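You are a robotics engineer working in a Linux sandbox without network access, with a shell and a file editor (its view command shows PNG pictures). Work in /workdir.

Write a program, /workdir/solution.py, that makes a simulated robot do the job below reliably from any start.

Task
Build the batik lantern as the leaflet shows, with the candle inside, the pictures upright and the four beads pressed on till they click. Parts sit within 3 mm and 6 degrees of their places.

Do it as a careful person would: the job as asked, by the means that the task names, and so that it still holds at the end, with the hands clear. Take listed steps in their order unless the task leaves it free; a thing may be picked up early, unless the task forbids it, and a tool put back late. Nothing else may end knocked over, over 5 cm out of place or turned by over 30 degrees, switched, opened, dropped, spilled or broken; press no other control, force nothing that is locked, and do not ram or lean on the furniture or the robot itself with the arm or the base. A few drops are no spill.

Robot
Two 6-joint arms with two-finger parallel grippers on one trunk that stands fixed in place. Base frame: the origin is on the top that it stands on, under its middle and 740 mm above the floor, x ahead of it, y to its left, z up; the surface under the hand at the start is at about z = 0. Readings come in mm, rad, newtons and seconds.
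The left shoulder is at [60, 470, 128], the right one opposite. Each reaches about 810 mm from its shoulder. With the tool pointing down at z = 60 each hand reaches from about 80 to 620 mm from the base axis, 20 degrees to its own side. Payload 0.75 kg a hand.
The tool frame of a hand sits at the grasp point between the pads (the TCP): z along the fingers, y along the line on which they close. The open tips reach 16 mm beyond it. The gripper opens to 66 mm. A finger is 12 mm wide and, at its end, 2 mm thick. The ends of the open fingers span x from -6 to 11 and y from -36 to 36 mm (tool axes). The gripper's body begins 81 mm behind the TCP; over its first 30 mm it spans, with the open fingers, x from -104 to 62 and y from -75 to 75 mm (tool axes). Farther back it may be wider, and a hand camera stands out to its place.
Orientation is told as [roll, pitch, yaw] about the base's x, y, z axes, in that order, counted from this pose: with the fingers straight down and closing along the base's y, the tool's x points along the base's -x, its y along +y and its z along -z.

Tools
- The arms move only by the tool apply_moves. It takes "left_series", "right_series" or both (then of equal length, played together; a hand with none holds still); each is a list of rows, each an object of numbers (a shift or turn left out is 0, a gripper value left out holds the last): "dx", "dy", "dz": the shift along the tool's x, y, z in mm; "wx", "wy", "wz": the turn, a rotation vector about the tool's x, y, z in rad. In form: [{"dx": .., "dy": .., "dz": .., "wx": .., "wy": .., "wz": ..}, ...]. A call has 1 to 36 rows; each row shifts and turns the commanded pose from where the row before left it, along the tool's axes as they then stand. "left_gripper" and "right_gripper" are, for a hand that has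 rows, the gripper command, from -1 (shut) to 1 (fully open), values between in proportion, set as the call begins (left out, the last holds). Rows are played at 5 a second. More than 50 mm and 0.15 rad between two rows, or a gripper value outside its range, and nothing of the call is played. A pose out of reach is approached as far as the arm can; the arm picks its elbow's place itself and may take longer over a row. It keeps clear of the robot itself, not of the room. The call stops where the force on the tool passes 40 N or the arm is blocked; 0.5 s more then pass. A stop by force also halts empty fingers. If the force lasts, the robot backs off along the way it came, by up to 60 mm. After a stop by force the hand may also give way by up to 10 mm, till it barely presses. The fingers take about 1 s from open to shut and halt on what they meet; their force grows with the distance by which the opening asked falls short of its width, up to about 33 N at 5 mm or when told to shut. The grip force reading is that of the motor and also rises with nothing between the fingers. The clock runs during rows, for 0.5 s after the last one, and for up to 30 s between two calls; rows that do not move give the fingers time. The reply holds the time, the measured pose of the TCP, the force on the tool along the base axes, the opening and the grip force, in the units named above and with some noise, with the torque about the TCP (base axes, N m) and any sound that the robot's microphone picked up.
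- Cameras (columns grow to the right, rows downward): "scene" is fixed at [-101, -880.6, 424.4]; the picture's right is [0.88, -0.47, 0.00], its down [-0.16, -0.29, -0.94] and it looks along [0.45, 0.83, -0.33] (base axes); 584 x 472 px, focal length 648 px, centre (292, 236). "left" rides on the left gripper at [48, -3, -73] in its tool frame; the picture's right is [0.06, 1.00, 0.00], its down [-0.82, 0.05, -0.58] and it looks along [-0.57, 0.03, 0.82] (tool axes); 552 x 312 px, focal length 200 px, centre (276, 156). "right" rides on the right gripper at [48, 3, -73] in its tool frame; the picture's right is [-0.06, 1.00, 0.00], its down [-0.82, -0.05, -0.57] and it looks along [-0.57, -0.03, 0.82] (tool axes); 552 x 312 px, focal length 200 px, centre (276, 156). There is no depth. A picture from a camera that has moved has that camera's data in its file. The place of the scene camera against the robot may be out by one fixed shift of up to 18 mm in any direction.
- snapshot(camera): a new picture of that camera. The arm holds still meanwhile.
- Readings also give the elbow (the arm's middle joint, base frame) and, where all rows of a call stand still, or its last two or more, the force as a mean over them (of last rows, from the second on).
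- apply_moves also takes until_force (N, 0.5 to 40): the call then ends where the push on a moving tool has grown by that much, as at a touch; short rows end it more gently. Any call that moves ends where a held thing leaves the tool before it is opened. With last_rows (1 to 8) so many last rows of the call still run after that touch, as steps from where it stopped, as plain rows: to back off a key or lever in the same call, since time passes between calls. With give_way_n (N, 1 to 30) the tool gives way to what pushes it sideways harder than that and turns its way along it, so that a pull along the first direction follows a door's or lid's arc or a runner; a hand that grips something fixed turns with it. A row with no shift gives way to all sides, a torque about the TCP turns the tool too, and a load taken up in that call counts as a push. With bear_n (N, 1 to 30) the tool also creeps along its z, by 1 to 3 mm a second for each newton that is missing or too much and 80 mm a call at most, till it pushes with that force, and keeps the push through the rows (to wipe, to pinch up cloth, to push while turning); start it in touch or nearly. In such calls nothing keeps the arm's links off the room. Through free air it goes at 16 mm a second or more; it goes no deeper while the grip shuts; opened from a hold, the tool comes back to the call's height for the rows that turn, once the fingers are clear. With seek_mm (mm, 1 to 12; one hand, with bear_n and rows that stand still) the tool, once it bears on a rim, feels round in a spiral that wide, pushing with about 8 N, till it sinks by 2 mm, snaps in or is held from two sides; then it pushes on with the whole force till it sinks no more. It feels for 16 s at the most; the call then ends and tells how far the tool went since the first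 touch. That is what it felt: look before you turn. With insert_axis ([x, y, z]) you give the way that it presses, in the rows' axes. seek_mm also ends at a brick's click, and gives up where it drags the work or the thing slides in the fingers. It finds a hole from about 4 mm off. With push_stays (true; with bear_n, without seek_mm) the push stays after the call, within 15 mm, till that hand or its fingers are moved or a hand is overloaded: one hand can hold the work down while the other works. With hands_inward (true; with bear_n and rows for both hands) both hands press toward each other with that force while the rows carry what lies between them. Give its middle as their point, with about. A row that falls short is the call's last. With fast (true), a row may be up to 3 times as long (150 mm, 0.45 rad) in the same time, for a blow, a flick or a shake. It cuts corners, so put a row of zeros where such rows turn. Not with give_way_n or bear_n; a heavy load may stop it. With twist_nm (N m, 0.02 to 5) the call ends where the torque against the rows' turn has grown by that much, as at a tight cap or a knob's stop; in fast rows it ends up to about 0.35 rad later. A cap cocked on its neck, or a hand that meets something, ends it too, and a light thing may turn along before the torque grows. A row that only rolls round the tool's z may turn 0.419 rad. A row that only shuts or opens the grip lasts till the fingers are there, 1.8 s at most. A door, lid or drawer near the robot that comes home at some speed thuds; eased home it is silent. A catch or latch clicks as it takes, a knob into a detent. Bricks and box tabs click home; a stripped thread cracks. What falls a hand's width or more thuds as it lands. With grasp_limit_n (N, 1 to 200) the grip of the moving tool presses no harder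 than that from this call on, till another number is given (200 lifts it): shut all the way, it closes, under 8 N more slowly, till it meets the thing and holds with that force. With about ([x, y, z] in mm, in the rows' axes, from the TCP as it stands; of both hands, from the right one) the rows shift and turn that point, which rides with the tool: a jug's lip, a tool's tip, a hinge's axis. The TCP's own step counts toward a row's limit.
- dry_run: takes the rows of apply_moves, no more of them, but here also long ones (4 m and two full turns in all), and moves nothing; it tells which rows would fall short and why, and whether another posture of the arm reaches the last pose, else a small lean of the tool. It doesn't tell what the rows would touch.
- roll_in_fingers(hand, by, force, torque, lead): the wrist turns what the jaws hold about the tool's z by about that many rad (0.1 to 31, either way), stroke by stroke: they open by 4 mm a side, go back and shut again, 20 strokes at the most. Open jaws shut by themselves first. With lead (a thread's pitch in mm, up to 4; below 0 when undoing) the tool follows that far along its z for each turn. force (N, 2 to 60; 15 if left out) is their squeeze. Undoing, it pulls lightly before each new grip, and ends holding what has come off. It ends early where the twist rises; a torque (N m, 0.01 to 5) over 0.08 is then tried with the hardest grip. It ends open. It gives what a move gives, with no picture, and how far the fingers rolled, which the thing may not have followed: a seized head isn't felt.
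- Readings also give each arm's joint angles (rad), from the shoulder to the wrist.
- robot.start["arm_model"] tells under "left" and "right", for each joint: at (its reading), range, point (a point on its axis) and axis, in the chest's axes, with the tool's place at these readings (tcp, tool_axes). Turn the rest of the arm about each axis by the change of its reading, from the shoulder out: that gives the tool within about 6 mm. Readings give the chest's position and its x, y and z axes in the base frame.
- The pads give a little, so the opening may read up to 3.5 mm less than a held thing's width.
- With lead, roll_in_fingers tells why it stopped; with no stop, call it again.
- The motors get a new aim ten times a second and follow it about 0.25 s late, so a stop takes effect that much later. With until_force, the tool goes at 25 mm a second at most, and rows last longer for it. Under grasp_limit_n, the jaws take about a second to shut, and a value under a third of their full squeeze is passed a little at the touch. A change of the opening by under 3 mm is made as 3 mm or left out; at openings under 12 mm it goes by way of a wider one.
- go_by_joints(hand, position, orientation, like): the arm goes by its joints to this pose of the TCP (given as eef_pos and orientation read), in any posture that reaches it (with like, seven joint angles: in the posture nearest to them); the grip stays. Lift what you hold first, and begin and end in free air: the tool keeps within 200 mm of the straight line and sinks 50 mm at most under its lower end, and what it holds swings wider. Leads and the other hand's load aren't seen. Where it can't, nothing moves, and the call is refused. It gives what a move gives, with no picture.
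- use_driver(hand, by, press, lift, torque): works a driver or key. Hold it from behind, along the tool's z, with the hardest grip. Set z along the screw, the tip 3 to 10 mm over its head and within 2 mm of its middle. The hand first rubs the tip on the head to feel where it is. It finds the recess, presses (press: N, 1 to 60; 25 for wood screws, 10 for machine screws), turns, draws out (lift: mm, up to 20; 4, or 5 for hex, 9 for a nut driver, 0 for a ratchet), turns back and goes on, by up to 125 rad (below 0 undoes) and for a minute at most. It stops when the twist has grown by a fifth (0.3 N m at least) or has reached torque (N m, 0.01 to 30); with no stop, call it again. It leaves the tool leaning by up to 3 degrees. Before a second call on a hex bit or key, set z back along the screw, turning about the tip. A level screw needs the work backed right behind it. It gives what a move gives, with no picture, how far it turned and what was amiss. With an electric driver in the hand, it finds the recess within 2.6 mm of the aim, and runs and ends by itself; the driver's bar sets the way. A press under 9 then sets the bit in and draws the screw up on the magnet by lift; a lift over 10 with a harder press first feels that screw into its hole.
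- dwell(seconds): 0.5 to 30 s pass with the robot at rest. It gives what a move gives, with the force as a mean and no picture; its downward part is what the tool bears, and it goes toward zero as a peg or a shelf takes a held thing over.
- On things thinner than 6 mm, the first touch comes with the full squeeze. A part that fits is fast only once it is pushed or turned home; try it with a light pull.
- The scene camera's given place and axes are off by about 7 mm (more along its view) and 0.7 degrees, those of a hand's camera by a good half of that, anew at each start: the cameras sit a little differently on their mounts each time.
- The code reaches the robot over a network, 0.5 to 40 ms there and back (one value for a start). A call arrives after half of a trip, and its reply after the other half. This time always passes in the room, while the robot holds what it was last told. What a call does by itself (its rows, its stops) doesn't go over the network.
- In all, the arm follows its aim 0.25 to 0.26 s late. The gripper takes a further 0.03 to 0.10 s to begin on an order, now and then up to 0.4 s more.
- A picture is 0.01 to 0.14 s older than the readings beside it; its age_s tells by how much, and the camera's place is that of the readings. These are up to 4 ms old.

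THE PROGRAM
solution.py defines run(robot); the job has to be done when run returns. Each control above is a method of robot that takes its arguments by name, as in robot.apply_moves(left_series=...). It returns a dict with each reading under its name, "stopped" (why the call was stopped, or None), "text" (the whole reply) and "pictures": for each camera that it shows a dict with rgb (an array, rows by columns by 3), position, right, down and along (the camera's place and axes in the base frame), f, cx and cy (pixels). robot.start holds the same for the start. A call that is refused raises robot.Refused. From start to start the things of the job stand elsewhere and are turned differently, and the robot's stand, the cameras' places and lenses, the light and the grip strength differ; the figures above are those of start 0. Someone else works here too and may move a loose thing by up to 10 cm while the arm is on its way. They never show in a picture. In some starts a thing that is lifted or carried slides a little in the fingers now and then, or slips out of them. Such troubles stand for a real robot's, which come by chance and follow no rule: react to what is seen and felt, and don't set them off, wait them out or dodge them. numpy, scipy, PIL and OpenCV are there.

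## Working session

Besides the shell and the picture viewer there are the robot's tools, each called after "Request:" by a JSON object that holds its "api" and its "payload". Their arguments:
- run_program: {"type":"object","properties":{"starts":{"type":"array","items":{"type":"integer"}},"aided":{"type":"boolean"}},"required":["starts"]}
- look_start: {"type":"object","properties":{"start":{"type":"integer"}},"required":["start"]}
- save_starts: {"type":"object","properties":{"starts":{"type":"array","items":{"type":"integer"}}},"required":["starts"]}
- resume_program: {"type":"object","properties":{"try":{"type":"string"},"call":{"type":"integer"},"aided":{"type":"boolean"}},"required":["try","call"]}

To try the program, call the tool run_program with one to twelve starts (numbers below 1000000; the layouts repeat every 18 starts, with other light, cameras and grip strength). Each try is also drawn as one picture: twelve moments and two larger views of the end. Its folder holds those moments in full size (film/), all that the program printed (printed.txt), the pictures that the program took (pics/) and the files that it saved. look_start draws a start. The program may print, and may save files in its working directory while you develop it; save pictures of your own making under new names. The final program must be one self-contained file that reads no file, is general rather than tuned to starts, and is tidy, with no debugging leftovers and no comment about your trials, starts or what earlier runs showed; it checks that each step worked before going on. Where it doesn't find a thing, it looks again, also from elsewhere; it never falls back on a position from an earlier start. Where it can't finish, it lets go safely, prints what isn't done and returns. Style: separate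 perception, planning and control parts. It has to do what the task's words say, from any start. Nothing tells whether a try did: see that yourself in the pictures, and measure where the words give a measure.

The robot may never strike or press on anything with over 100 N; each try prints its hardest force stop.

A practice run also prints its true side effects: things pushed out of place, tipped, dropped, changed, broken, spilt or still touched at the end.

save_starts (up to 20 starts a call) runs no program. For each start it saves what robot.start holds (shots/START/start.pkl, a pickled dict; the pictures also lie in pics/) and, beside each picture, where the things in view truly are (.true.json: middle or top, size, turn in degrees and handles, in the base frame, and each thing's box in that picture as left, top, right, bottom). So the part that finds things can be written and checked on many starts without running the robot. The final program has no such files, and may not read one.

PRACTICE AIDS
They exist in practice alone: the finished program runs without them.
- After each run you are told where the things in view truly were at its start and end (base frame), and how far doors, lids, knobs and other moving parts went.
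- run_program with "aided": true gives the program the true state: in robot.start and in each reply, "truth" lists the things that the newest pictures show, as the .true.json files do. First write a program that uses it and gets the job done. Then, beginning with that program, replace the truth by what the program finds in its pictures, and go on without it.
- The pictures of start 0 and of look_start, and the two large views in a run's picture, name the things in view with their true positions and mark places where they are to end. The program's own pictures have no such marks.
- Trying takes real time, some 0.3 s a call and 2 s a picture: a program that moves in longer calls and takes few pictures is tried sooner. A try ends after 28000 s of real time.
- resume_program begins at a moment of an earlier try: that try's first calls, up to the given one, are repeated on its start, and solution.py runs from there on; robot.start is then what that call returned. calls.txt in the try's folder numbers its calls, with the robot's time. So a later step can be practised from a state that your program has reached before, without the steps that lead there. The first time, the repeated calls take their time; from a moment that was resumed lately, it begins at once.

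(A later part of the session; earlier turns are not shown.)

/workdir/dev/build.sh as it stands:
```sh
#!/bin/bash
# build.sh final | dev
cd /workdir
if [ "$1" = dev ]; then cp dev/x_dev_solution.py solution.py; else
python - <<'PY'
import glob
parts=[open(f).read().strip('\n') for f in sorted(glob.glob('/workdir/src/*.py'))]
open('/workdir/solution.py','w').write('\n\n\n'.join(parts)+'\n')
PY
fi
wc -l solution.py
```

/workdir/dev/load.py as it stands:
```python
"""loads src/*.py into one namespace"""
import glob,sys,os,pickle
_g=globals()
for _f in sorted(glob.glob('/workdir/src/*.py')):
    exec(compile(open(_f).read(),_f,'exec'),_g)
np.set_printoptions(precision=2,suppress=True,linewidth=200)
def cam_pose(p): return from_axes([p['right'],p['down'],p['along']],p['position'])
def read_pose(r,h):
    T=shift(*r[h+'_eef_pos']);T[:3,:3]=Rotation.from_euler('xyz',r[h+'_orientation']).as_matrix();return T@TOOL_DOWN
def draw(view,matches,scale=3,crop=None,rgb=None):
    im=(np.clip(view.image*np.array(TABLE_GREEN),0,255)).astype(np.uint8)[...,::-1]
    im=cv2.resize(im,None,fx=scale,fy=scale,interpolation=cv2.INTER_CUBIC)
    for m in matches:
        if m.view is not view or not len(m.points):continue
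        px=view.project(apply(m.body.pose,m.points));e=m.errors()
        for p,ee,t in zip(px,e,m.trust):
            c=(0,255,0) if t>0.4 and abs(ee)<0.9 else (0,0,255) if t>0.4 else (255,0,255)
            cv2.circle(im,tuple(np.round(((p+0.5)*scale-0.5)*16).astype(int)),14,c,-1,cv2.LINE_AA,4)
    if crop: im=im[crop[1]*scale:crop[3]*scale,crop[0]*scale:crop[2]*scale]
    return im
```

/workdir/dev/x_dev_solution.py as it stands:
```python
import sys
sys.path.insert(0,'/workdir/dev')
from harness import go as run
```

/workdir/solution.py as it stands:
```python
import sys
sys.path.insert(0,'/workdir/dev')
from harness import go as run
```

```bash
cd /workdir; cat src/i_arm.py src/j_job.py
```

```text
# ======================================================================================
# Control, part 1: one arm
# ======================================================================================

FULL_OPENING = 66.0
ROW_KEYS = ("dx", "dy", "dz", "wx", "wy", "wz")
MOST_ROWS = 36
TOUCHING = -np.inf
FRICTION_BAND = np.array([5, 14, 14, 4.5, 6, 5]) / 1000
FRICTION_BY_LOAD = np.array([0, 25, 0, 0, 0, 0]) / 1000
SMALLEST_STEP = np.array([0.5, 1.2, 1.2, 0.8, 0.8, 1]) / 1000


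class Arm:
    """Moves one hand to true poses, allowing for the errors and the friction of its joints."""

    def __init__(self, robot, side):
        self.robot, self.side = robot, side
        self.sign = 1 if side == "left" else -1
        self.linkage = Linkage(robot.start, side)
        self.seat = Body("seat", local=shift(*PAD))
        self.slack = np.eye(4)
        self.held = None
        self.sounds = []
        self.read(robot.start)
        self.command = self.reading
        self.bias = np.zeros(6)
        picture = robot.start["pictures"][side]
        camera = from_axes([picture["right"], picture["down"], picture["along"]], picture["position"])
        self.mount = inverse(self.reading) @ camera
        self.mount_known = False

    def read(self, reply):
        self.reply = reply
        self.listen(reply)
        self.reading = shift(*reply[self.side + "_eef_pos"])
        self.reading[:3, :3] = Rotation.from_euler("xyz", reply[self.side + "_orientation"]).as_matrix()
        self.reading = self.reading @ TOOL_DOWN
        self.joints = self.linkage.joints(self.reading)
        self.opening = reply[self.side + "_opening"]
        self.correct(self.slack)

    def listen(self, reply):
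        if reply.get("heard"):
            self.sounds.append(str(reply["heard"]))

    def correct(self, slack):
        """Sets what the hand is known to be off from the linkage's reckoning, hereabouts."""
        self.slack = slack
        self.hand = self.seat.parent = Body("hand", local=slack @ self.linkage.true_pose(self.joints))

    @property
    def pose(self):
        return self.hand.local

    @property
    def push(self):
        """The force with which the hand seems to press down, friction included."""
        return self.reply.get(self.side + "_mean force", self.reply[self.side + "_contact_force"])[2]

    @property
    def hold(self):
        """The hand's pose in the axes of what it holds."""
        return inverse(self.held.pose) @ self.pose

    def joints_for(self, pose):
        return self.linkage.readings_for(inverse(self.slack) @ pose)

    def look(self):
        reply = self.robot.snapshot(camera=self.side)
        self.listen(reply)
        return HandView(reply["pictures"][self.side], self.linkage, self.joints, self.hand, self.mount, self.opening)

    def find_mount(self):
        """Measures how the camera sits on the hand from where the fingers show."""
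        view = self.look()
        fingers, view.fingers = view.fingers, []
        fit = Fit([view], fingers, {view.camera: spread(4, 4, 0.4, 0.4)}, [], (24, 18, 14, 10, 6, 4, 3, 2))
        if min(map(fit.quality, fingers)) < 0.8:
            return False
        self.mount = view.camera.local
        return True

    def play(self, aims, pause=1, pace=40.0, **options):
        """Runs the commanded pose through joint angles; tells whether it got to the end."""
        rows = []
        for aim in aims:
            first, last = self.command, self.linkage.pose(aim)
            distance, angle = gap(first, last)
            count = int(max(distance / pace, angle / 0.13)) + 1
            for k in range(count):
                pose = blend(first, last, (k + 1) / count)
                rows.append(dict(zip(ROW_KEYS, to_vector(inverse(self.command) @ pose).tolist())))
                self.command = pose
        rows += [{}] * pause
        for k in range(0, len(rows), MOST_ROWS):
            self.read(self.robot.apply_moves(**{self.side + "_series": rows[k:k + MOST_ROWS]}, **options))
            if self.reply["stopped"] or "out of reach" in self.reply["text"]:
                self.command, self.bias = self.reading, np.zeros(6)
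                return False
        return True

    def follow(self, path, pause=2, free_below=np.inf, **options):
        """Goes through joint readings, each joint's aim leading it by as much as its friction takes.

        Where it ends with less than a given push, the hand is free and what it misses is allowed for from then on.
        """
        before, lead = self.joints, self.linkage.joints(self.command) - self.joints
        origin, moved, aims = self.joints, np.zeros(6, bool), []
        for joints in path:
            step = joints - before
            moves = np.abs(step) > SMALLEST_STEP
            band = FRICTION_BAND + FRICTION_BY_LOAD * np.abs(self.linkage.twists(joints)[1])
            lead = np.where(moves, self.bias + np.sign(step) * band / 2, lead)
            before, moved = np.where(moves, joints, before), moved | moves
            aims.append(before + lead)
        arrived = self.play(aims, pause, **options)
        if arrived and self.push < free_below:
            trust = 1.0 if np.abs(self.joints - origin).max() > 0.1 else 0.7
            self.bias += trust * moved * np.clip(before - self.joints, -0.03, 0.03)
        return arrived

    def swing(self, *poses, **options):
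        """Goes to poses by the straight way in joint angles."""
        path = [self.joints]
        for pose in poses:
            goal = self.joints_for(pose)
            path += list(np.linspace(path[-1], goal, int(np.abs(goal - path[-1]).max() / 0.07) + 2)[1:])
        return self.follow(path[1:], **options)

    def slide(self, *poses, step=12.0, **options):
        """Goes to poses along straight lines."""
        path, first = [], self.pose
        for last in poses:
            distance, angle = gap(first, last)
            count = int(max(distance / step, angle * 200 / step)) + 1
            path += [self.joints_for(blend(first, last, (k + 1) / count)) for k in range(count)]
            first = last
        return self.follow(path, **options)

    def miss(self, pose, points):
        return np.linalg.norm(apply(pose, points) - apply(self.pose, points), axis=-1).max()

    def settle(self, pose, tolerance=1.0, points=(PAD,), tries=6):
        """Nudges the hand till these points of it are within tolerance of where a pose has them."""
        for _ in range(tries):
            if self.miss(pose, points) <= tolerance or not self.slide(pose):
                break
        return self.miss(pose, points) <= tolerance

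    def bear(self, pose, enough, steps=22):
        """Strives for a pose inside a thing, and so pushes harder step by step without bending aside."""
        bias = self.bias.copy()
        for _ in range(steps):
            if enough() or not self.slide(pose):
                break
        self.bias = bias
        self.relax()

    def grip(self, opening, pause=5, **options):
        options[self.side + "_gripper"] = float(np.clip(2 * opening / FULL_OPENING - 1, -1, 1))
        self.play([], pause, **options)

    def relax(self):
        """Takes the push out of the hand, where it stands."""
        self.play([self.joints + self.bias], 2)

# ======================================================================================
# Control, part 2: looking, taking, putting and pressing
# ======================================================================================

# Places of the left hand (the right one mirrors them), with its yaw and tilt in degrees.
REST = (270, 440, 280, -90, 0)
SURVEY = [REST, (270, 300, 280, -90, 3), (250, 190, 260, -90, 12), (240, 150, 240, -80, 26), (170, 210, 280, 0, -14),
          (210, 210, 290, 0, -3), (290, 200, 290, 0, 2), (330, 190, 280, 0, 12), (310, 300, 260, 40, 10)]
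SECOND_SURVEY = [(400, 420, 230, -40, 10), (400, 280, 230, -70, 14), (330, 130, 230, -60, 22), (260, 150, 230, -130, 8),
                 (190, 250, 230, -150, 0), (240, 320, 230, 70, -8)]
HAND_LEEWAY = spread(1.5, 1.5, 0.4, 0.4)
PANE_PLAY = np.array([0.4, 0.4, 0.2, 0.5 * DEG, 0.2 * DEG, 0.4 * DEG])
LOOSE = {"post": spread(0.3, 0.2, 0.5, 0.7), "flower pane": PANE_PLAY, "fish pane": PANE_PLAY,
         "candle": spread(0.3, 0.1), "roof": spread(0.8, 0.2, 0.2, 0.6), "bead": spread(0.3, 0.5, 0.3)}
SEAT_LEEWAY = np.array([3, 0.5, 3, 1 * DEG, 4 * DEG, 1.5 * DEG])
BEAD_SEAT_LEEWAY = np.array([3, 0.5, 0.1, 0, 0, 0])
SLIDES = [shift(x, 0, z) @ turn(y=pitch * DEG) for x in (0, -7, 7) for z in (0, -8, 8) for pitch in (0, -12, 12, -24, 24)]
SEEN = 0.45
GONE = 0.25
HOVER = 3.5
AIM = 0.6
SHIFTED = 3.0
FREE_PUSH = (2.5, 5.0)
STRAYED = 1.3
MOST_TRIES = 12
TOUCH = 4.5
SEATED = 4.0
HARDEST_PRESS = 34.0
# Where to aim beside a place, along the hand's x and y, in one attempt after the other.
AIMS = [(0, 0), (0, 0), (0.8, 0), (-0.8, 0), (0, 0.7), (0, -0.7), (1.6, 0), (-1.6, 0), (0, 0)]


def mirrored(arm, x, y, z, yaw, tilt):
    return hand_pose((x, arm.sign * y, z), arm.sign * yaw * DEG, tilt * DEG)


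class Worker:
    def __init__(self, robot):
        self.arms = [Arm(robot, "left"), Arm(robot, "right")]
        self.bench = Bench([arm.linkage for arm in self.arms])
        self.planner = Planner(self.arms, self.bench)
        self.seats = {}

    def travel(self, arm, goal, pause=3):
        points = hand_points(round(arm.opening))
        if arm.held:
            points = np.vstack([points, apply(inverse(arm.hold), box_points(arm.held.shape))])
        arm.correct(np.eye(4))
        vias = route(arm.linkage, arm.pose, goal, points, self.planner.obstacles(arm.held))
        arrived = arm.swing(*vias, goal, pause=pause)
        self.check_grip(arm)
        if not arrived:
            raise Trouble(f"the {arm.side} arm did not get there: {arm.reply['stopped']}")

    def park(self, *arms):
        for arm in arms:
            if arm.miss(mirrored(arm, *REST), [PAD]) > 30:
                self.travel(arm, mirrored(arm, *REST), 1)

    def come(self, arm, goal):
        """Sends the other arm out of the way first."""
        self.park(*[other for other in self.arms if other is not arm])
        self.travel(arm, goal)

    def look_round(self, places):
        views = []
        for arm in self.arms:
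            self.park(*self.arms)
            if not arm.held:
                arm.grip(FULL_OPENING, 4)
            for place in places:
                with contextlib.suppress(Trouble):
                    self.travel(arm, mirrored(arm, *place), 4)
                    arm.mount_known = arm.mount_known or arm.find_mount()
                    views.append(arm.look())
            for view in views:
                if view.linkage is arm.linkage:
                    view.camera.local = arm.mount
        self.park(*self.arms)
        return views

    def survey(self, find):
        """Looks over the table, and once more from other places if something is still missing."""
        views = []
        for places in (SURVEY, SECOND_SURVEY):
            views += self.look_round(places)
            find(views)
            if not self.bench.missing():
                break
        for arm in self.arms:
            arm.correct(np.eye(4))

    def look_at(self, arm, body, reaches=NEAR, view=None):
        """Brings the hand and a standing thing, with all that stands with it, into line with a picture."""
        view, root = view or arm.look(), body.chain()[-1]
        family = self.bench.family(root)
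        free = {view.hand: HAND_LEEWAY, root: spread(4, 0, 0, 2 * (root.name not in ROUND)),
                **{member: LOOSE[member.name] for member in family if member is not root}}
        before = {member: member.local for member in free}
        reckoned = arm.linkage.true_pose(arm.joints)
        fit = Fit([view], family, free, self.bench.things, reaches, {**self.seats, view.hand: reckoned})
        if fit.quality(root) < SEEN:
            for member, local in before.items():
                member.local = local
            raise Lost(f"the {root.name} is not where it was")
        arm.correct(view.hand.local @ inverse(reckoned))
        return fit

    def look_at_seat(self, arm):
        """Measures how the held part sits in the fingers; it may have slid."""
        view, part, before = arm.look(), arm.held, arm.seat.local
        leeway = BEAD_SEAT_LEEWAY if part.name == "bead" else SEAT_LEEWAY
        best = Fit([view], [part], {arm.seat: leeway}, self.bench.things, NEAR).quality(part), arm.seat.local
        for slide in SLIDES if best[0] < GOOD_FIT and part.name != "bead" else []:
            arm.seat.local = before @ slide
            quality = Fit([view], [part], {arm.seat: leeway}, self.bench.things, WIDE).quality(part)
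            if quality - 0.1 > best[0]:
                best = quality - 0.1, arm.seat.local
        arm.seat.local = best[1]
        return view

    def check_grip(self, arm):
        part = arm.held
        if part and abs(arm.opening + 1 - HANDLING[part.name].width) > 3:
            arm.held = None
            self.bench.drop(part)
            raise Lost(f"the {part.name} slipped out of the fingers")

    def take(self, move):
        arm, part, hold = move.arm, move.part, move.hold
        handling = HANDLING[part.name]
        part.pose = move.pose
        self.seats.pop(part, None)
        arm.sounds.clear()
        arm.grip(handling.opening, 1)
        self.come(arm, shift(z=handling.above + APPROACH) @ part.pose @ hold)
        self.look_at(arm, part, WIDE)
        arm.settle(shift(z=handling.above + 4) @ part.pose @ hold, 2)
        if self.look_at(arm, part).quality(part) < SEEN:
            raise Lost(f"the {part.name} is not where it was")
        arm.slide(shift(z=5) @ part.pose @ hold)
        arm.settle(part.pose @ hold, 0.9)
        beside = to_vector(inverse(arm.pose) @ part.pose @ hold) * (1, 0, 1, 0, 1, 0)
        arm.grip(0, 7)
        if abs(arm.opening + 1 - handling.width) > 3:
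            raise Lost(f"the fingers did not close on the {part.name}")
        self.bench.calibration.release(part)
        arm.held, arm.seat.local = part, from_vector(beside) @ shift(*PAD)
        part.parent, part.local = arm.seat, inverse(hold @ shift(*PAD))
        arm.slide(shift(z=APPROACH + 6) @ arm.pose, step=6, pace=8, free_below=TOUCHING)
        self.check_grip(arm)

    def align(self, arm, mark, aim, tolerance, look=False):
        """Brings the held part to a pose given in the axes of a standing thing; tells whether it got there."""
        part, hold = arm.held, arm.hold

        def off():
            aside, height = offset(part, mark.pose @ aim)
            return max(aside, 0.3 * height)

        for _ in range(12):
            arm.slide(mark.pose @ aim @ arm.hold)
            self.check_grip(arm)
            if look and off() < 1.5 * tolerance:
                self.look_at(arm, mark, view=None if part.name in ROUND else self.look_at_seat(arm))
                if offset(part, arm.pose @ inverse(hold))[0] > SHIFTED:
                    return False
            if off() < tolerance:
                return True
        return False

    def lower(self, arm, place, rim, free_push):
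        """Goes straight down till the held part meets something; gives its height over the place."""
        start, depth = arm.pose, 0.0
        height = arm.held.place[2] - place[2, 3]
        while height > -6 and depth < rim + 45:
            lag = arm.pose[2, 3] + depth - start[2, 3]
            depth += 2 if lag > 1.5 else 6 if height > rim - 5 else np.clip(height - 2, 3, 14)
            guided = lag <= 1.5 and 16 < height < rim - 5
            arrived = arm.slide(shift(z=-depth) @ start, free_below=free_push + 1 if guided else TOUCHING)
            self.check_grip(arm)
            height = arm.held.place[2] - place[2, 3]
            if not arrived or arm.push > free_push + TOUCH:
                break
        return height

    def come_down(self, arm, pose):
        """Sinks through free air; gives the push that the joints' friction feigns on the way down."""
        arm.slide(pose @ arm.hold, free_below=FREE_PUSH[1] + 1)
        self.check_grip(arm)
        return np.clip(arm.push, *FREE_PUSH)

    def let_go(self, arm, parent, local):
        part, handling = arm.held, HANDLING[arm.held.name]
        arm.relax()
        arm.grip(handling.opening)
        arm.held, part.parent, part.local = None, parent, local
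        if parent:
            self.seats[part] = local
        arm.slide(shift(z=handling.above + 20) @ arm.pose, free_below=TOUCHING)
        if self.look_at(arm, part, WIDE).quality(part) < GONE:
            self.bench.drop(part)
            raise Lost(f"the {part.name} did not stay where it was put")

    def set_down(self, arm, place):
        self.come(arm, shift(z=APPROACH) @ place @ arm.hold)
        self.look_at_seat(arm)
        free_push = self.come_down(arm, shift(z=8) @ place)
        if self.lower(arm, place, 5, free_push) > 2 * SEATED:
            raise Trouble(f"the {arm.held.name} met something above the table")
        self.let_go(arm, None, flat(*arm.held.place[:2], yaw_of(arm.held.pose)))

    def try_place(self, arm, mark, aim, rim, pins):
        """Lowers the held part toward a place on a standing thing; gives the height at which it stopped."""
        self.align(arm, mark, shift(z=rim + max(pins + 10, 18)) @ aim, 0.9 if pins else 2)
        free_push = self.come_down(arm, shift(z=rim + 8) @ mark.pose @ aim)
        if not self.align(arm, mark, shift(z=rim + HOVER) @ aim, AIM, arm.held.name != "roof"):
            return None
        return self.lower(arm, mark.pose @ aim, rim, free_push)

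    def put_in(self, arm, mark, local, rim, pins=0.0):
        """Puts the held part into its place on a standing thing."""
        part, aims = arm.held, list(AIMS)
        hides_view = part.name == "roof"
        for attempt in range(MOST_TRIES):
            if hides_view or not attempt:
                above = shift(z=rim + pins + APPROACH) @ mark.pose @ local @ arm.hold
                self.come(arm, self.planner.lookout(arm, above) if hides_view else above)
            self.look_at(arm, mark, WIDE, self.look_at_seat(arm))
            if hides_view:
                arm.slide(shift(z=rim + APPROACH) @ mark.pose @ local @ arm.hold)
            aim = local @ shift(*(arm.hold[:3, :2] @ aims[0]) * (1, 1, 0))
            height = self.try_place(arm, mark, aim, rim, pins)
            if height is not None:
                if height < SEATED + 1.5 * (part.name == "bead"):
                    return self.let_go(arm, mark, local)
                if offset(part, mark.pose @ aim)[0] < STRAYED:
                    aims = aims[1:] + aims[:1]
                if part.name == "bead":
                    arm.seat.pose = shift(z=np.clip(rim - height, -4, 4)) @ arm.seat.pose
            rise = (mark.pose @ local)[2, 3] + rim + pins + 20 - part.place[2]
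            arm.slide(shift(z=rise) @ arm.pose, step=8, free_below=TOUCHING)
            self.check_grip(arm)
        raise Trouble(f"the {part.name} did not go into its place")

    def press(self, bead):
        """Presses on a bead with shut fingertips; tells whether it clicked."""
        arm, hold = self.planner.press(bead, 18)
        arm.grip(HANDLING["bead"].opening, 1)
        self.come(arm, shift(z=16) @ bead.pose @ hold)
        if self.look_at(arm, bead, WIDE).quality(bead) < GONE:
            raise Lost("the bead is not on its pin")
        arm.grip(0, 1)
        arm.settle(shift(z=5) @ bead.pose @ hold, 0.8, [FINGERTIP])
        arm.sounds.clear()
        arm.bear(shift(z=-3.5) @ bead.pose @ hold, lambda: clicked(arm) or arm.push > HARDEST_PRESS)
        arm.slide(shift(z=APPROACH) @ arm.pose, free_below=TOUCHING)
        return clicked(arm)


def offset(part, pose):
    """How far a part's feet are beside, and above or below, where a pose has them."""
    feet = HANDLING[part.name].feet
    error = np.abs(apply(inverse(pose) @ part.pose, feet) - feet)
    return error[:, :2].max(), error[:, 2].max()


def clicked(arm):
    return any("snap" in sound or "click" in sound for sound in arm.sounds)
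```

```bash
cd /workdir; cat src/k_run.py; cat dev/harness.py; cat dev/stats.py
```

```text
# ======================================================================================
# The job
# ======================================================================================

ATTEMPTS = 4


class Job:
    def __init__(self, robot):
        self.worker = Worker(robot)
        self.arms, self.bench, self.planner = self.worker.arms, self.worker.bench, self.worker.planner
        self.move = None
        self.home = None
        self.site = None
        self.built = []
        self.clicked = []

    def persist(self, step, *arguments):
        """Tries a step till it works, putting things in order after each failure."""
        for attempt in range(ATTEMPTS):
            self.move = None
            try:
                return step(*arguments)
            except Trouble as trouble:
                print(f"Trouble: {trouble}.")
                if attempt == ATTEMPTS - 1:
                    raise
                self.recover(isinstance(trouble, Lost))

    def recover(self, lost):
        if self.move and not lost:
            self.planner.failures.append(self.move)
        self.free_hands(lost)

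    def free_hands(self, search=False):
        """Lifts empty hands clear, and puts held parts back where they came from."""
        for arm in self.arms:
            if not arm.held and arm.pose[2, 3] < 220:
                arm.relax()
                if self.move and arm is self.move.arm:
                    arm.grip(max(arm.opening, HANDLING[self.move.part.name].opening))
                arm.slide(raised(arm.linkage, arm.pose, min(arm.pose[2, 3] + 70, 220)), free_below=TOUCHING)
        if search:
            self.worker.survey(self.bench.find_again)
        for arm in self.arms:
            if arm.held:
                rack, local = self.home
                if rack:
                    self.worker.put_in(arm, rack, local, rack.shape.boxes.max((0, 1))[2] - FLOOR)
                else:
                    self.worker.set_down(arm, local)

    def take(self, move):
        self.move = move
        rack = move.part.parent
        self.home = rack, move.pose if rack is None else inverse(rack.pose) @ move.pose
        self.worker.take(move)

    def make_room(self, station, parts):
        for part in parts:
            move = self.planner.in_the_way(part, station) and self.planner.move_aside(part, station)
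            if move:
                self.take(move)
                self.worker.set_down(move.arm, move.place)

    def place_base(self):
        """Brings the base to where both hands reach it, its first two sockets the farthest from the posts."""
        station, base = self.planner.station(), self.bench.one("base")
        self.make_room(station, self.bench.all("roof", *ROUND))
        if gap(station, base.pose)[0] > 0:
            if clearance(apply(station, box_points(base.shape)), self.planner.obstacles(base)) < 4:
                raise Trouble("the place for the base is not free")
            self.take(self.planner.next_move([base], [station]))
            self.worker.set_down(self.move.arm, self.move.place)
        self.bench.calibration.release(base)
        self.site = base.place
        posts = self.bench.one("post rack").place
        base.local = max(quarter_turns(base.local), key=lambda pose: np.linalg.norm((pose @ SLOTS[0])[:3, 3] - posts))

    def add_part(self, kind, places):
        """Brings a part to the first of these places."""
        base = self.bench.one("base")
        if not self.built and np.linalg.norm(base.place - self.site) > 25:
            self.place_base()
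        parts = [part for part in self.bench.all(kind) if part not in self.built]
        if not parts:
            raise Lost(f"no {kind} was found")
        if kind in ("roof", *ROUND):
            self.make_room(base.pose, parts)
        move = self.planner.next_move(parts, [base.pose @ place for place in places[:len(parts)]])
        local = inverse(base.pose) @ move.place
        self.take(move)
        self.worker.put_in(move.arm, base, local, HANDLING[kind].rim, HANDLING[kind].pins)
        self.built.append(move.part)
        if clicked(move.arm):
            self.clicked.append(move.part)

    def click_home(self, bead):
        if bead not in self.clicked and not self.worker.press(bead):
            raise Trouble("the bead did not click")
        self.clicked.append(bead)

    def build(self):
        for arm in self.arms:
            arm.slide(raised(arm.linkage, arm.pose, 280))
        self.worker.survey(self.bench.survey)
        self.persist(self.place_base)
        for kind, places in STEPS.items():
            for k in range(len(places)):
                self.persist(self.add_part, kind, places[k:])
                if kind == "bead":
                    self.persist(self.click_home, self.built[-1])

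    def not_done(self):
        counts = {kind: len(places) - sum(part.name == kind for part in self.built) for kind, places in STEPS.items()}
        lines = [f"{count} x {kind} not in place" for kind, count in counts.items() if count]
        return lines + ["a bead did not click" for part in self.built if part.name == "bead" and part not in self.clicked]


def run(robot):
    job = Job(robot)
    try:
        job.build()
    except (Trouble, robot.Refused) as trouble:
        print(f"Stopped: {trouble}.")
    for step in (job.free_hands, lambda: job.worker.park(*job.arms)):
        with contextlib.suppress(Trouble, robot.Refused):
            step()
    print("Not done: " + "; ".join(job.not_done()) if job.not_done() else "The lantern is built.")
"""dev-only: runs the real program with tracing"""
import pickle,time,sys,traceback,copy,os
import load
from load import *
class Rec:
    def __init__(s,robot):s._r=robot;s.start=robot.start;s.items=[('start',{},robot.start)];s.Refused=robot.Refused;s.n=0;s.truth=robot.start.get('truth',[])
    def __getattr__(s,name):
        if name.startswith('_'):raise AttributeError(name)
        def f(**k):
            r=getattr(s._r,name)(**k);s.n+=1;q=dict(r)
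            q['pictures']={c:{**p,'rgb':cv2.imencode('.png',p['rgb'])[1]} for c,p in r.get('pictures',{}).items()};s.items.append((name,k,q))
            if name=='snapshot':s.truth=r.get('truth',[])
            if r.get('heard'):log('HEARD',r['heard'])
            if r.get('stopped'):log('STOPPED',r['stopped'][:150])
            if 'out of reach' in r.get('text',''):log('OUT OF REACH')
            return r
        return f
R=None;F=None;STATES={};JOB=None
def log(*a):print(R.n,*a,file=F,flush=True)
def V(T,d=1):
    v=to_vector(T);return np.r_[v[:3],v[3:]/DEG].round(d).tolist()
NM={'base':'lantern base','roof':'lantern roof','post':'grooved post','bead':'corner bead','candle':'battery candle'}
def true(b):
    c=apply(b.pose,(0,0,b.shape.boxes[:,1,2].max()/2));T=[t for t in R.truth if t['name']==NM.get(b.name,b.name)]
    if not T:return ''
    t=min(T,key=lambda t:np.linalg.norm(c-t['centre']));return 'err%s tilt%s'%((c-t['centre']).round().astype(int).tolist(),t['tilt'])
class Pk(pickle.Pickler):
    def persistent_id(s,o):
        if isinstance(o,Rec):return 'robot'
        if isinstance(o,Calibration):return 'cal'
        if isinstance(o,dict) and 'text' in o and 'stopped' in o:return 'reply'
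        if isinstance(o,Shape):
            for k,v in SHAPES.items():
                if o is v:return k
def wrap_(cls,name,before=None,after=None):
    f=getattr(cls,name)
    def g(self,*a,**k):
        c=before(self,*a,**k) if before else None
        r=f(self,*a,**k)
        if after:after(self,r,c,*a,**k)
        return r
    setattr(cls,name,g)
import io
def state(self,r,c):
    b=io.BytesIO();Pk(b).dump((JOB.arms,JOB.bench,JOB.worker.seats));STATES[R.n]=b.getvalue()
wrap_(Arm,'look',after=state)
def ini(self,r,c,robot):
    global JOB;JOB=self
wrap_(Job,'__init__',after=ini)
wrap_(Worker,'survey',after=lambda s,r,c,f:log('SURVEY missing',s.bench.missing(),[k.name for k in s.bench.fixtures][7:],[(b.name,V(b.pose,0)[:2],true(b)) for b in s.bench.things if b.parent is None],[(a.mount_known,(a.linkage.errors[:6]/DEG).round(1).tolist()) for a in s.arms]))
wrap_(Planner,'station',after=lambda s,r,c:log('STATION',V(r,0)))
wrap_(Worker,'take',lambda s,m:log('TAKE',m.part.name,m.arm.side,'cost %.1f'%m.cost,'tilt %.0f'%(tilt_of(m.hold@TOOL_DOWN)/DEG),V(m.pose,0)[:2],'->',V(m.place,0)[:2]),lambda s,r,c,m:log('  taken',V(m.arm.seat.local),m.arm.opening))
wrap_(Worker,'look_at',lambda s,a,b,*x,**k:inverse(a.pose)@b.pose,lambda s,f,c,a,b,*x,**k:log('    look',b.name,'q %.2f %.2f n %d'%(f.quality(b),f.quality(b.chain()[-1]),f.count(b.chain()[-1])),'moved',V(inverse(c)@inverse(a.pose)@b.pose),true(b)))
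def seat_after(s,v,c,a):
    m=Match(v,a.held,[*s.bench.things,*v.fingers],2);log('    seat',V(a.seat.local),'q %.2f n %d'%(m.support()/(len(m.points)+5),len(m.points)),true(a.held))
wrap_(Worker,'look_at_seat',after=seat_after)
wrap_(Worker,'align',lambda *a:R.n,lambda s,r,c,a,m,aim,*l:len(l)>1 and log('   aligned',r,R.n-c,V(inverse(m.pose@aim)@a.held.pose)))
def low_b(s,a,place,rim,fp):
    s.tr=[];f=a.slide
    def g(*x,**k):
        r=f(*x,**k);s.tr.append((*V(inverse(place)@a.held.pose)[:3],round(a.push,1))) if a.held else 0;return r
    a.slide=g
def low_a(s,r,c,a,place,rim,fp):
    del a.slide;log('   LOWER',a.held.name,'h %.1f'%r,'free %.1f'%fp,s.tr)
_lower=Worker.lower
def lower(s,a,*x):
    low_b(s,a,*x)
    try:r=_lower(s,a,*x)
    except Exception:
        del a.slide;raise
    low_a(s,r,0,a,*x);return r
Worker.lower=lower
wrap_(Worker,'press',lambda s,b:R.n,lambda s,r,c,b:log('  PRESS',r,[(x[2].get('left_mean force',[0]*3)[2],x[2].get('right_mean force',[0]*3)[2]) for x in R.items[c+1:] if x[0]!='snapshot'][-12:]))
def tr(s,lost):log('TROUBLE',traceback.format_exc().strip().split('\n')[-1])
wrap_(Job,'recover',tr)
def go(robot):
    global R,F;R=Rec(robot);F=open('trace.txt','w');t=time.time()
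    try:load.run(R)
    except BaseException:log(traceback.format_exc());raise
    finally:
        log('END',JOB.not_done(),'cpu %d wall %d'%(time.process_time(),time.time()-t));pickle.dump(R.items,open('log.pkl','wb'));pickle.dump(STATES,open('states.pkl','wb'))
import sys,glob,re,collections
for f in sorted(glob.glob('/workdir/runs/%s_start*/trace.txt'%sys.argv[1]),key=lambda f:int(f.split('start')[1].split('/')[0])):
    o=[];L=open(f).read().split('\n');qmin=1
    for l in L:
        w=l.split()
        if len(w)<2:continue
        if w[1]=='LOWER':
            h=float(re.search(r' h (\S+)',l)[1]);k=l.split('LOWER ')[1].split(' h ')[0]
            if h>(5.5 if k=='bead' else 4):o.append('%s:miss-%s(%.0f)'%(w[0],k,h))
        if w[1]=='aligned' and w[2]=='False':o.append(w[0]+':shifted')
        if w[1]=='aligned' and int(w[3])>16:o.append(w[0]+':long%s'%w[3])
        if w[1] in('TROUBLE','STOPPED','OUT'):o.append(w[0]+':'+' '.join(w[1:])[:70].replace('TROUBLE load.',''))
        if w[1]=='HEARD' and w[2]!='snap':o.append(w[0]+':'+w[2])
        if w[1]=='look':
            q=re.search(r'q (\S+) (\S+)',l)
            if float(q[2])<0.6:o.append('%s:q%s'%(w[0],q[2]))
        if w[1]=='seat':
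            q=float(re.search(r' q (\S+)',l)[1])
            if q<0.55:o.append('%s:seatq%s'%(w[0],q))
        if w[1]=='END':o.append(' '.join(w[:-4]))
    print(f.split('/')[-2],' | '.join(o))
```

```bash
cd /workdir; dev/build.sh final; python -c "import solution"; df -h /workdir | tail -1; du -sh runs
```

```text
1949 solution.py
/dev/vda        252G  3.8G   78G   5% /
2.1G	runs
```

Request:
{"api": "run_program", "payload": {"starts": [14,17]}}

```text
start 14: the program ran to its end; ended at 400 s after 179 calls; force stops 0; side effects: none; picture: runs/029_start14/film.png
truly, at the start (base frame, mm): lantern base middle [460.0, -78.0, 9.0], turned 3.0 degrees; battery candle middle [488.0, 53.0, 25.0], turned -83.0 degrees; grooved post middle [318.0, 232.0, 72.0], turned -97.0 degrees; grooved post middle [311.0, 177.0, 72.0], turned -7.0 degrees; grooved post middle [304.0, 123.0, 72.0], turned -97.0 degrees; grooved post middle [297.0, 68.0, 72.0], turned 173.0 degrees; flower pane middle [420.0, -285.0, 58.0], turned -114.0 degrees; flower pane middle [429.0, -399.0, 58.0], turned -114.0 degrees; fish pane middle [380.0, -377.0, 58.0], turned -114.0 degrees; fish pane middle [470.0, -307.0, 58.0], turned -114.0 degrees; lantern roof middle [240.0, -297.0, 22.0], turned -109.0 degrees; corner bead middle [394.0, 234.0, 9.0], turned -115.0 degrees; corner bead middle [376.0, 102.0, 9.0], turned 29.0 degrees; corner bead middle [83.0, 105.0, 9.0], turned 47.0 degrees; post rack middle [307.0, 150.0, 8.0], turned -97.0 degrees; pane rack middle [425.0, -342.0, 12.0], turned -114.0 degrees
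truly, at the end (base frame, mm): lantern base middle [460.0, -78.0, 9.0], turned 3.0 degrees; battery candle middle [488.0, 53.0, 25.0], turned -83.0 degrees; grooved post middle [318.0, 232.0, 72.0], turned -97.0 degrees; grooved post middle [311.0, 177.0, 72.0], turned -7.0 degrees; grooved post middle [304.0, 123.0, 72.0], turned -97.0 degrees; grooved post middle [297.0, 68.0, 72.0], turned 173.0 degrees; flower pane middle [420.0, -285.0, 58.0], turned -114.0 degrees; flower pane middle [429.0, -399.0, 58.0], turned -114.0 degrees; fish pane middle [380.0, -377.0, 58.0], turned -114.0 degrees; fish pane middle [470.0, -307.0, 58.0], turned -114.0 degrees; lantern roof middle [240.0, -297.0, 22.0], turned -109.0 degrees; corner bead middle [394.0, 234.0, 9.0], turned -115.0 degrees; corner bead middle [376.0, 102.0, 9.0], turned 29.0 degrees; corner bead middle [83.0, 105.0, 9.0], turned 47.0 degrees; pane rack middle [425.0, -342.0, 12.0], turned -114.0 degrees; post rack middle [307.0, 150.0, 8.0], turned -97.0 degrees
Trouble: the fingers did not close on the bead.
Trouble: the fingers did not close on the bead.
Trouble: the left arm did not get there: None.
Trouble: the left arm did not get there: None.
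Stopped: the left arm did not get there: None.
Not done: 1 x candle not in place; 4 x post not in place; 2 x flower pane not in place; 2 x fish pane not in place; 1 x roof not in place; 4 x bead not in place

start 17: the program ran to its end; ended at 514 s after 262 calls; force stops 0; side effects: none; picture: runs/029_start17/film.png
truly, at the start (base frame, mm): lantern base middle [140.0, 95.0, 9.0], turned -81.0 degrees; battery candle middle [218.0, 425.0, 25.0], turned -149.0 degrees; grooved post middle [342.0, 475.0, 72.0], turned -78.0 degrees; grooved post middle [354.0, 421.0, 72.0], turned 12.0 degrees; grooved post middle [366.0, 368.0, 72.0], turned -78.0 degrees; grooved post middle [378.0, 314.0, 72.0], turned -168.0 degrees; flower pane middle [344.0, -121.0, 58.0], turned -87.0 degrees; flower pane middle [402.0, -219.0, 58.0], turned -87.0 degrees; fish pane middle [348.0, -221.0, 58.0], turned -87.0 degrees; fish pane middle [398.0, -119.0, 58.0], turned -87.0 degrees; lantern roof middle [210.0, -104.0, 22.0], turned 155.0 degrees; corner bead middle [196.0, 307.0, 9.0], turned -26.0 degrees; corner bead middle [353.0, 41.0, 9.0], turned -154.0 degrees; corner bead middle [304.0, 158.0, 9.0], turned -132.0 degrees; corner bead middle [303.0, 4.0, 9.0], turned -160.0 degrees; pane rack middle [373.0, -170.0, 12.0], turned -87.0 degrees
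truly, at the end (base frame, mm): lantern base middle [176.0, -34.0, 9.0], turned -76.0 degrees; battery candle middle [218.0, 425.0, 25.0], turned -149.0 degrees; grooved post middle [342.0, 475.0, 72.0], turned -78.0 degrees; grooved post middle [354.0, 421.0, 72.0], turned 12.0 degrees; grooved post middle [366.0, 368.0, 72.0], turned -78.0 degrees; grooved post middle [378.0, 314.0, 72.0], turned -168.0 degrees; flower pane middle [344.0, -121.0, 58.0], turned -87.0 degrees; flower pane middle [402.0, -219.0, 58.0], turned -87.0 degrees; fish pane middle [348.0, -221.0, 58.0], turned -87.0 degrees; fish pane middle [398.0, -119.0, 58.0], turned -87.0 degrees; lantern roof middle [224.0, -200.0, 22.0], turned -25.0 degrees; corner bead middle [196.0, 307.0, 9.0], turned -26.0 degrees; corner bead middle [353.0, 41.0, 9.0], turned -154.0 degrees; corner bead middle [304.0, 158.0, 9.0], turned -132.0 degrees; corner bead middle [303.0, 4.0, 9.0], turned -160.0 degrees; post rack middle [360.0, 394.0, 8.0], turned -78.0 degrees
Trouble: the fingers did not close on the candle.
Trouble: the fingers did not close on the candle.
Trouble: the fingers did not close on the candle.
Trouble: the fingers did not close on the candle.
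Stopped: the fingers did not close on the candle.
Not done: 1 x candle not in place; 4 x post not in place; 2 x flower pane not in place; 2 x fish pane not in place; 1 x roof not in place; 4 x bead not in place
```

View /workdir/runs/029_start17/film.png

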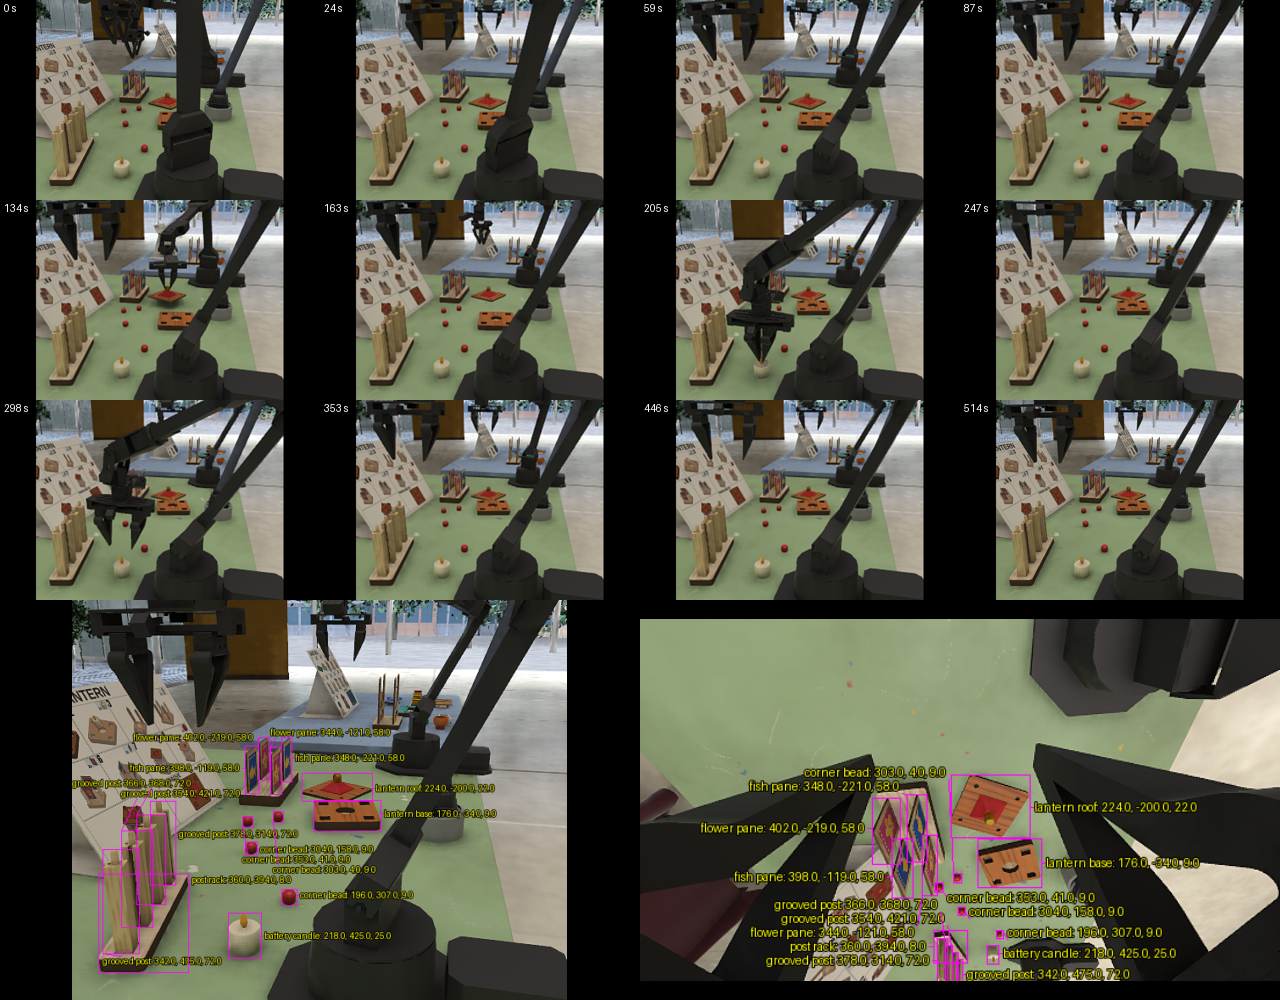

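```bash
cd /workdir/runs/029_start17; ls; ls pics | wc -l; ls pics | grep png | tail -70 | tr '\n' ' '; sed -n 95,135p calls.txt | cut -c1-260
```

```text
calls.txt
film
film.png
pics
printed.txt
solution.py
186
062_right.png 066_right.png 075_right.png 083_right.png 090_left.png 092_left.png 099_left.png 106_left.png 110_left.png 112_left.png 124_left.png 126_left.png 128_left.png 130_left.png 133_left.png 135_left.png 137_left.png 139_left.png 141_left.png 147_right.png 149_right.png 151_right.png 153_right.png 156_right.png 158_right.png 160_right.png 162_right.png 164_right.png 171_left.png 173_left.png 184_left.png 186_left.png 188_left.png 190_left.png 192_left.png 194_left.png 197_left.png 199_left.png 201_left.png 206_right.png 209_right.png 211_right.png 213_right.png 215_right.png 217_right.png 219_right.png 221_right.png 224_right.png 230_left.png 232_left.png 242_left.png 245_left.png 247_left.png 249_left.png 251_left.png 253_left.png 255_left.png 257_left.png 259_left.png 265_right.png 267_right.png 269_right.png 271_right.png 273_right.png 275_right.png 277_right.png 280_right.png 282_right.png 288_left.png 290_left.png 95 202.6 s apply_moves
96 205.1 s apply_moves
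97 206.2 s apply_moves
98 208.4 s apply_moves
99 210.5 s apply_moves
100 213.3 s apply_moves
101 214.8 s apply_moves
102 216.3 s apply_moves
103 216.3 s snapshot
104 219.3 s apply_moves
105 219.3 s snapshot
106 221.5 s apply_moves
107 221.5 s snapshot
108 224.1 s apply_moves
109 224.1 s snapshot
110 229.9 s apply_moves
111 229.9 s snapshot
112 231.8 s apply_moves
113 231.9 s snapshot
114 233.8 s apply_moves
115 233.8 s snapshot
116 235.8 s apply_moves
117 235.8 s snapshot
118 238.8 s apply_moves
119 238.8 s snapshot
120 246.7 s apply_moves
121 248.4 s apply_moves
122 250.1 s apply_moves
123 251.7 s apply_moves
124 251.7 s snapshot
125 254.7 s apply_moves
126 254.7 s snapshot
127 256.8 s apply_moves
128 256.9 s snapshot
129 259.4 s apply_moves
130 259.4 s snapshot
131 265.4 s apply_moves
132 265.5 s snapshot
133 267.4 s apply_moves
134 267.4 s snapshot
135 269.4 s apply_moves
```

```bash
cd /workdir; dev/build.sh dev; python - <<'E'
import cv2,numpy as np
fs=['runs/029_start17/pics/110_left.png','runs/029_start17/pics/112_left.png']
cv2.imwrite('v/a.png',np.vstack([cv2.imread(f) for f in fs]))
E
cat runs/029_start17/pics/112_left.json
```

```text
3 solution.py
{"position": [213.8, 466.5, 142.9], "right": [0.9981, 0.0518, 0.0325], "down": [0.0226, -0.8056, 0.592], "along": [0.0568, -0.5902, -0.8053], "f": 200.1, "cx": 276.0, "cy": 156.0, "age_s": 0.043}
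```

Request:
{"api": "resume_program", "payload": {"try": "029_start17", "call": 1, "aided": true}}

```text
start 17: the program crashed; ended at 1 s after 0 calls; force stops 0; side effects: none; picture: runs/030_start17/film.png
truly, at the start (base frame, mm): lantern base middle [140.0, 95.0, 9.0], turned -81.0 degrees; battery candle middle [218.0, 425.0, 25.0], turned -149.0 degrees; grooved post middle [342.0, 475.0, 72.0], turned -78.0 degrees; grooved post middle [354.0, 421.0, 72.0], turned 12.0 degrees; grooved post middle [366.0, 368.0, 72.0], turned -78.0 degrees; grooved post middle [378.0, 314.0, 72.0], turned -168.0 degrees; flower pane middle [344.0, -121.0, 58.0], turned -87.0 degrees; flower pane middle [402.0, -219.0, 58.0], turned -87.0 degrees; fish pane middle [348.0, -221.0, 58.0], turned -87.0 degrees; fish pane middle [398.0, -119.0, 58.0], turned -87.0 degrees; lantern roof middle [210.0, -104.0, 22.0], turned 155.0 degrees; corner bead middle [196.0, 307.0, 9.0], turned -26.0 degrees; corner bead middle [353.0, 41.0, 9.0], turned -154.0 degrees; corner bead middle [304.0, 158.0, 9.0], turned -132.0 degrees; corner bead middle [303.0, 4.0, 9.0], turned -160.0 degrees; pane rack middle [373.0, -170.0, 12.0], turned -87.0 degrees
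truly, at the end (base frame, mm): lantern base middle [140.0, 95.0, 9.0], turned -81.0 degrees; battery candle middle [218.0, 425.0, 25.0], turned -149.0 degrees; grooved post middle [342.0, 475.0, 72.0], turned -78.0 degrees; grooved post middle [354.0, 421.0, 72.0], turned 12.0 degrees; grooved post middle [366.0, 368.0, 72.0], turned -78.0 degrees; grooved post middle [378.0, 314.0, 72.0], turned -168.0 degrees; flower pane middle [344.0, -121.0, 58.0], turned -87.0 degrees; flower pane middle [402.0, -219.0, 58.0], turned -87.0 degrees; fish pane middle [348.0, -221.0, 58.0], turned -87.0 degrees; fish pane middle [398.0, -119.0, 58.0], turned -87.0 degrees; lantern roof middle [210.0, -104.0, 22.0], turned 155.0 degrees; corner bead middle [196.0, 307.0, 9.0], turned -26.0 degrees; corner bead middle [353.0, 41.0, 9.0], turned -154.0 degrees; corner bead middle [304.0, 158.0, 9.0], turned -132.0 degrees; corner bead middle [303.0, 4.0, 9.0], turned -160.0 degrees; pane rack middle [373.0, -170.0, 12.0], turned -87.0 degrees
Traceback (most recent call last):
  File "/workdir/dev/harness.py", line 78, in go
    try:load.run(R)
        ~~~~~~~~^^^
  File "/workdir/src/k_run.py", line 122, in run
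    job = Job(robot)
  File "/workdir/dev/harness.py", line 39, in g
    r=f(self,*a,**k)
  File "/workdir/src/k_run.py", line 11, in __init__
    self.worker = Worker(robot)
                  ~~~~~~^^^^^^^
  File "/workdir/src/j_job.py", line 40, in __init__
    self.arms = [Arm(robot, "left"), Arm(robot, "right")]
                 ~~~^^^^^^^^^^^^^^^
  File "/workdir/src/i_arm.py", line 29, in __init__
    picture = robot.start["pictures"][side]
              ~~~~~~~~~~~~~~~~~~~~~~~^^^^^^
KeyError: 'left'

During handling of the above exception, another exception occurred:

Traceback (most recent call last):
  File "/workdir/dev/harness.py", line 81, in go
    log('END',JOB.not_done(),'cpu %d wall %d'%(time.process_time(),time.time()-t));pickle.dump(R.items,open('log.pkl','wb'));pickle.dump(STATES,open('states.pkl','wb'))
              ^^^^^^^^^^^^
AttributeError: 'NoneType' object has no attribute 'not_done'
```

Request:
{"api": "run_program", "payload": {"starts": [14,17], "aided": true}}

```text
start 14: the program ran to its end; ended at 206 s after 69 calls; force stops 0; side effects: none; picture: runs/031_start14/film.png
truly, at the start (base frame, mm): lantern base middle [460.0, -78.0, 9.0], turned 3.0 degrees; battery candle middle [488.0, 53.0, 25.0], turned -83.0 degrees; grooved post middle [318.0, 232.0, 72.0], turned -97.0 degrees; grooved post middle [311.0, 177.0, 72.0], turned -7.0 degrees; grooved post middle [304.0, 123.0, 72.0], turned -97.0 degrees; grooved post middle [297.0, 68.0, 72.0], turned 173.0 degrees; flower pane middle [420.0, -285.0, 58.0], turned -114.0 degrees; flower pane middle [429.0, -399.0, 58.0], turned -114.0 degrees; fish pane middle [380.0, -377.0, 58.0], turned -114.0 degrees; fish pane middle [470.0, -307.0, 58.0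], turned -114.0 degrees; lantern roof middle [240.0, -297.0, 22.0], turned -109.0 degrees; corner bead middle [394.0, 234.0, 9.0], turned -115.0 degrees; corner bead middle [376.0, 102.0, 9.0], turned 29.0 degrees; corner bead middle [83.0, 105.0, 9.0], turned 47.0 degrees; post rack middle [307.0, 150.0, 8.0], turned -97.0 degrees; pane rack middle [425.0, -342.0, 12.0], turned -114.0 degrees
truly, at the end (base frame, mm): lantern base middle [460.0, -78.0, 9.0], turned 3.0 degrees; battery candle middle [488.0, 53.0, 25.0], turned -83.0 degrees; grooved post middle [318.0, 232.0, 72.0], turned -97.0 degrees; grooved post middle [311.0, 177.0, 72.0], turned -7.0 degrees; grooved post middle [304.0, 123.0, 72.0], turned -97.0 degrees; grooved post middle [297.0, 68.0, 72.0], turned 173.0 degrees; flower pane middle [420.0, -285.0, 58.0], turned -114.0 degrees; flower pane middle [429.0, -399.0, 58.0], turned -114.0 degrees; fish pane middle [380.0, -377.0, 58.0], turned -114.0 degrees; fish pane middle [470.0, -307.0, 58.0], turned -114.0 degrees; lantern roof middle [240.0, -297.0, 22.0], turned -109.0 degrees; corner bead middle [394.0, 234.0, 9.0], turned -115.0 degrees; corner bead middle [80.0, 350.0, 9.0], turned 42.0 degrees; corner bead middle [376.0, 102.0, 9.0], turned 29.0 degrees; corner bead middle [83.0, 105.0, 9.0], turned 47.0 degrees; pane rack middle [425.0, -342.0, 12.0], turned -114.0 degrees
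Trouble: the left arm did not get there: None.
Trouble: the left arm did not get there: None.
Trouble: the left arm did not get there: None.
Trouble: the left arm did not get there: None.
Stopped: the left arm did not get there: None.
Not done: 1 x candle not in place; 4 x post not in place; 2 x flower pane not in place; 2 x fish pane not in place; 1 x roof not in place; 4 x bead not in place

start 17: the program ran to its end; ended at 520 s after 267 calls; force stops 0; side effects: none; picture: runs/031_start17/film.png
truly, at the start (base frame, mm): lantern base middle [140.0, 95.0, 9.0], turned -81.0 degrees; battery candle middle [218.0, 425.0, 25.0], turned -149.0 degrees; grooved post middle [342.0, 475.0, 72.0], turned -78.0 degrees; grooved post middle [354.0, 421.0, 72.0], turned 12.0 degrees; grooved post middle [366.0, 368.0, 72.0], turned -78.0 degrees; grooved post middle [378.0, 314.0, 72.0], turned -168.0 degrees; flower pane middle [344.0, -121.0, 58.0], turned -87.0 degrees; flower pane middle [402.0, -219.0, 58.0], turned -87.0 degrees; fish pane middle [348.0, -221.0, 58.0], turned -87.0 degrees; fish pane middle [398.0, -119.0, 58.0], turned -87.0 degrees; lantern roof middle [210.0, -104.0, 22.0], turned 155.0 degrees; corner bead middle [196.0, 307.0, 9.0], turned -26.0 degrees; corner bead middle [353.0, 41.0, 9.0], turned -154.0 degrees; corner bead middle [304.0, 158.0, 9.0], turned -132.0 degrees; corner bead middle [303.0, 4.0, 9.0], turned -160.0 degrees; pane rack middle [373.0, -170.0, 12.0], turned -87.0 degrees
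truly, at the end (base frame, mm): lantern base middle [175.0, -35.0, 9.0], turned -76.0 degrees; battery candle middle [221.0, 425.0, 25.0], turned -149.0 degrees; grooved post middle [342.0, 475.0, 72.0], turned -78.0 degrees; grooved post middle [354.0, 421.0, 72.0], turned 12.0 degrees; grooved post middle [366.0, 368.0, 72.0], turned -78.0 degrees; grooved post middle [378.0, 314.0, 72.0], turned -168.0 degrees; flower pane middle [344.0, -121.0, 58.0], turned -87.0 degrees; flower pane middle [402.0, -219.0, 58.0], turned -87.0 degrees; fish pane middle [348.0, -221.0, 58.0], turned -87.0 degrees; fish pane middle [398.0, -119.0, 58.0], turned -87.0 degrees; lantern roof middle [222.0, -200.0, 22.0], turned -25.0 degrees; corner bead middle [196.0, 307.0, 9.0], turned -26.0 degrees; corner bead middle [353.0, 41.0, 9.0], turned -154.0 degrees; corner bead middle [304.0, 158.0, 9.0], turned -132.0 degrees; corner bead middle [303.0, 4.0, 9.0], turned -160.0 degrees; post rack middle [360.0, 394.0, 8.0], turned -78.0 degrees
Trouble: the fingers did not close on the candle.
Trouble: the fingers did not close on the candle.
Trouble: the fingers did not close on the candle.
Trouble: the fingers did not close on the candle.
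Stopped: the fingers did not close on the candle.
Not done: 1 x candle not in place; 4 x post not in place; 2 x flower pane not in place; 2 x fish pane not in place; 1 x roof not in place; 4 x bead not in place
```

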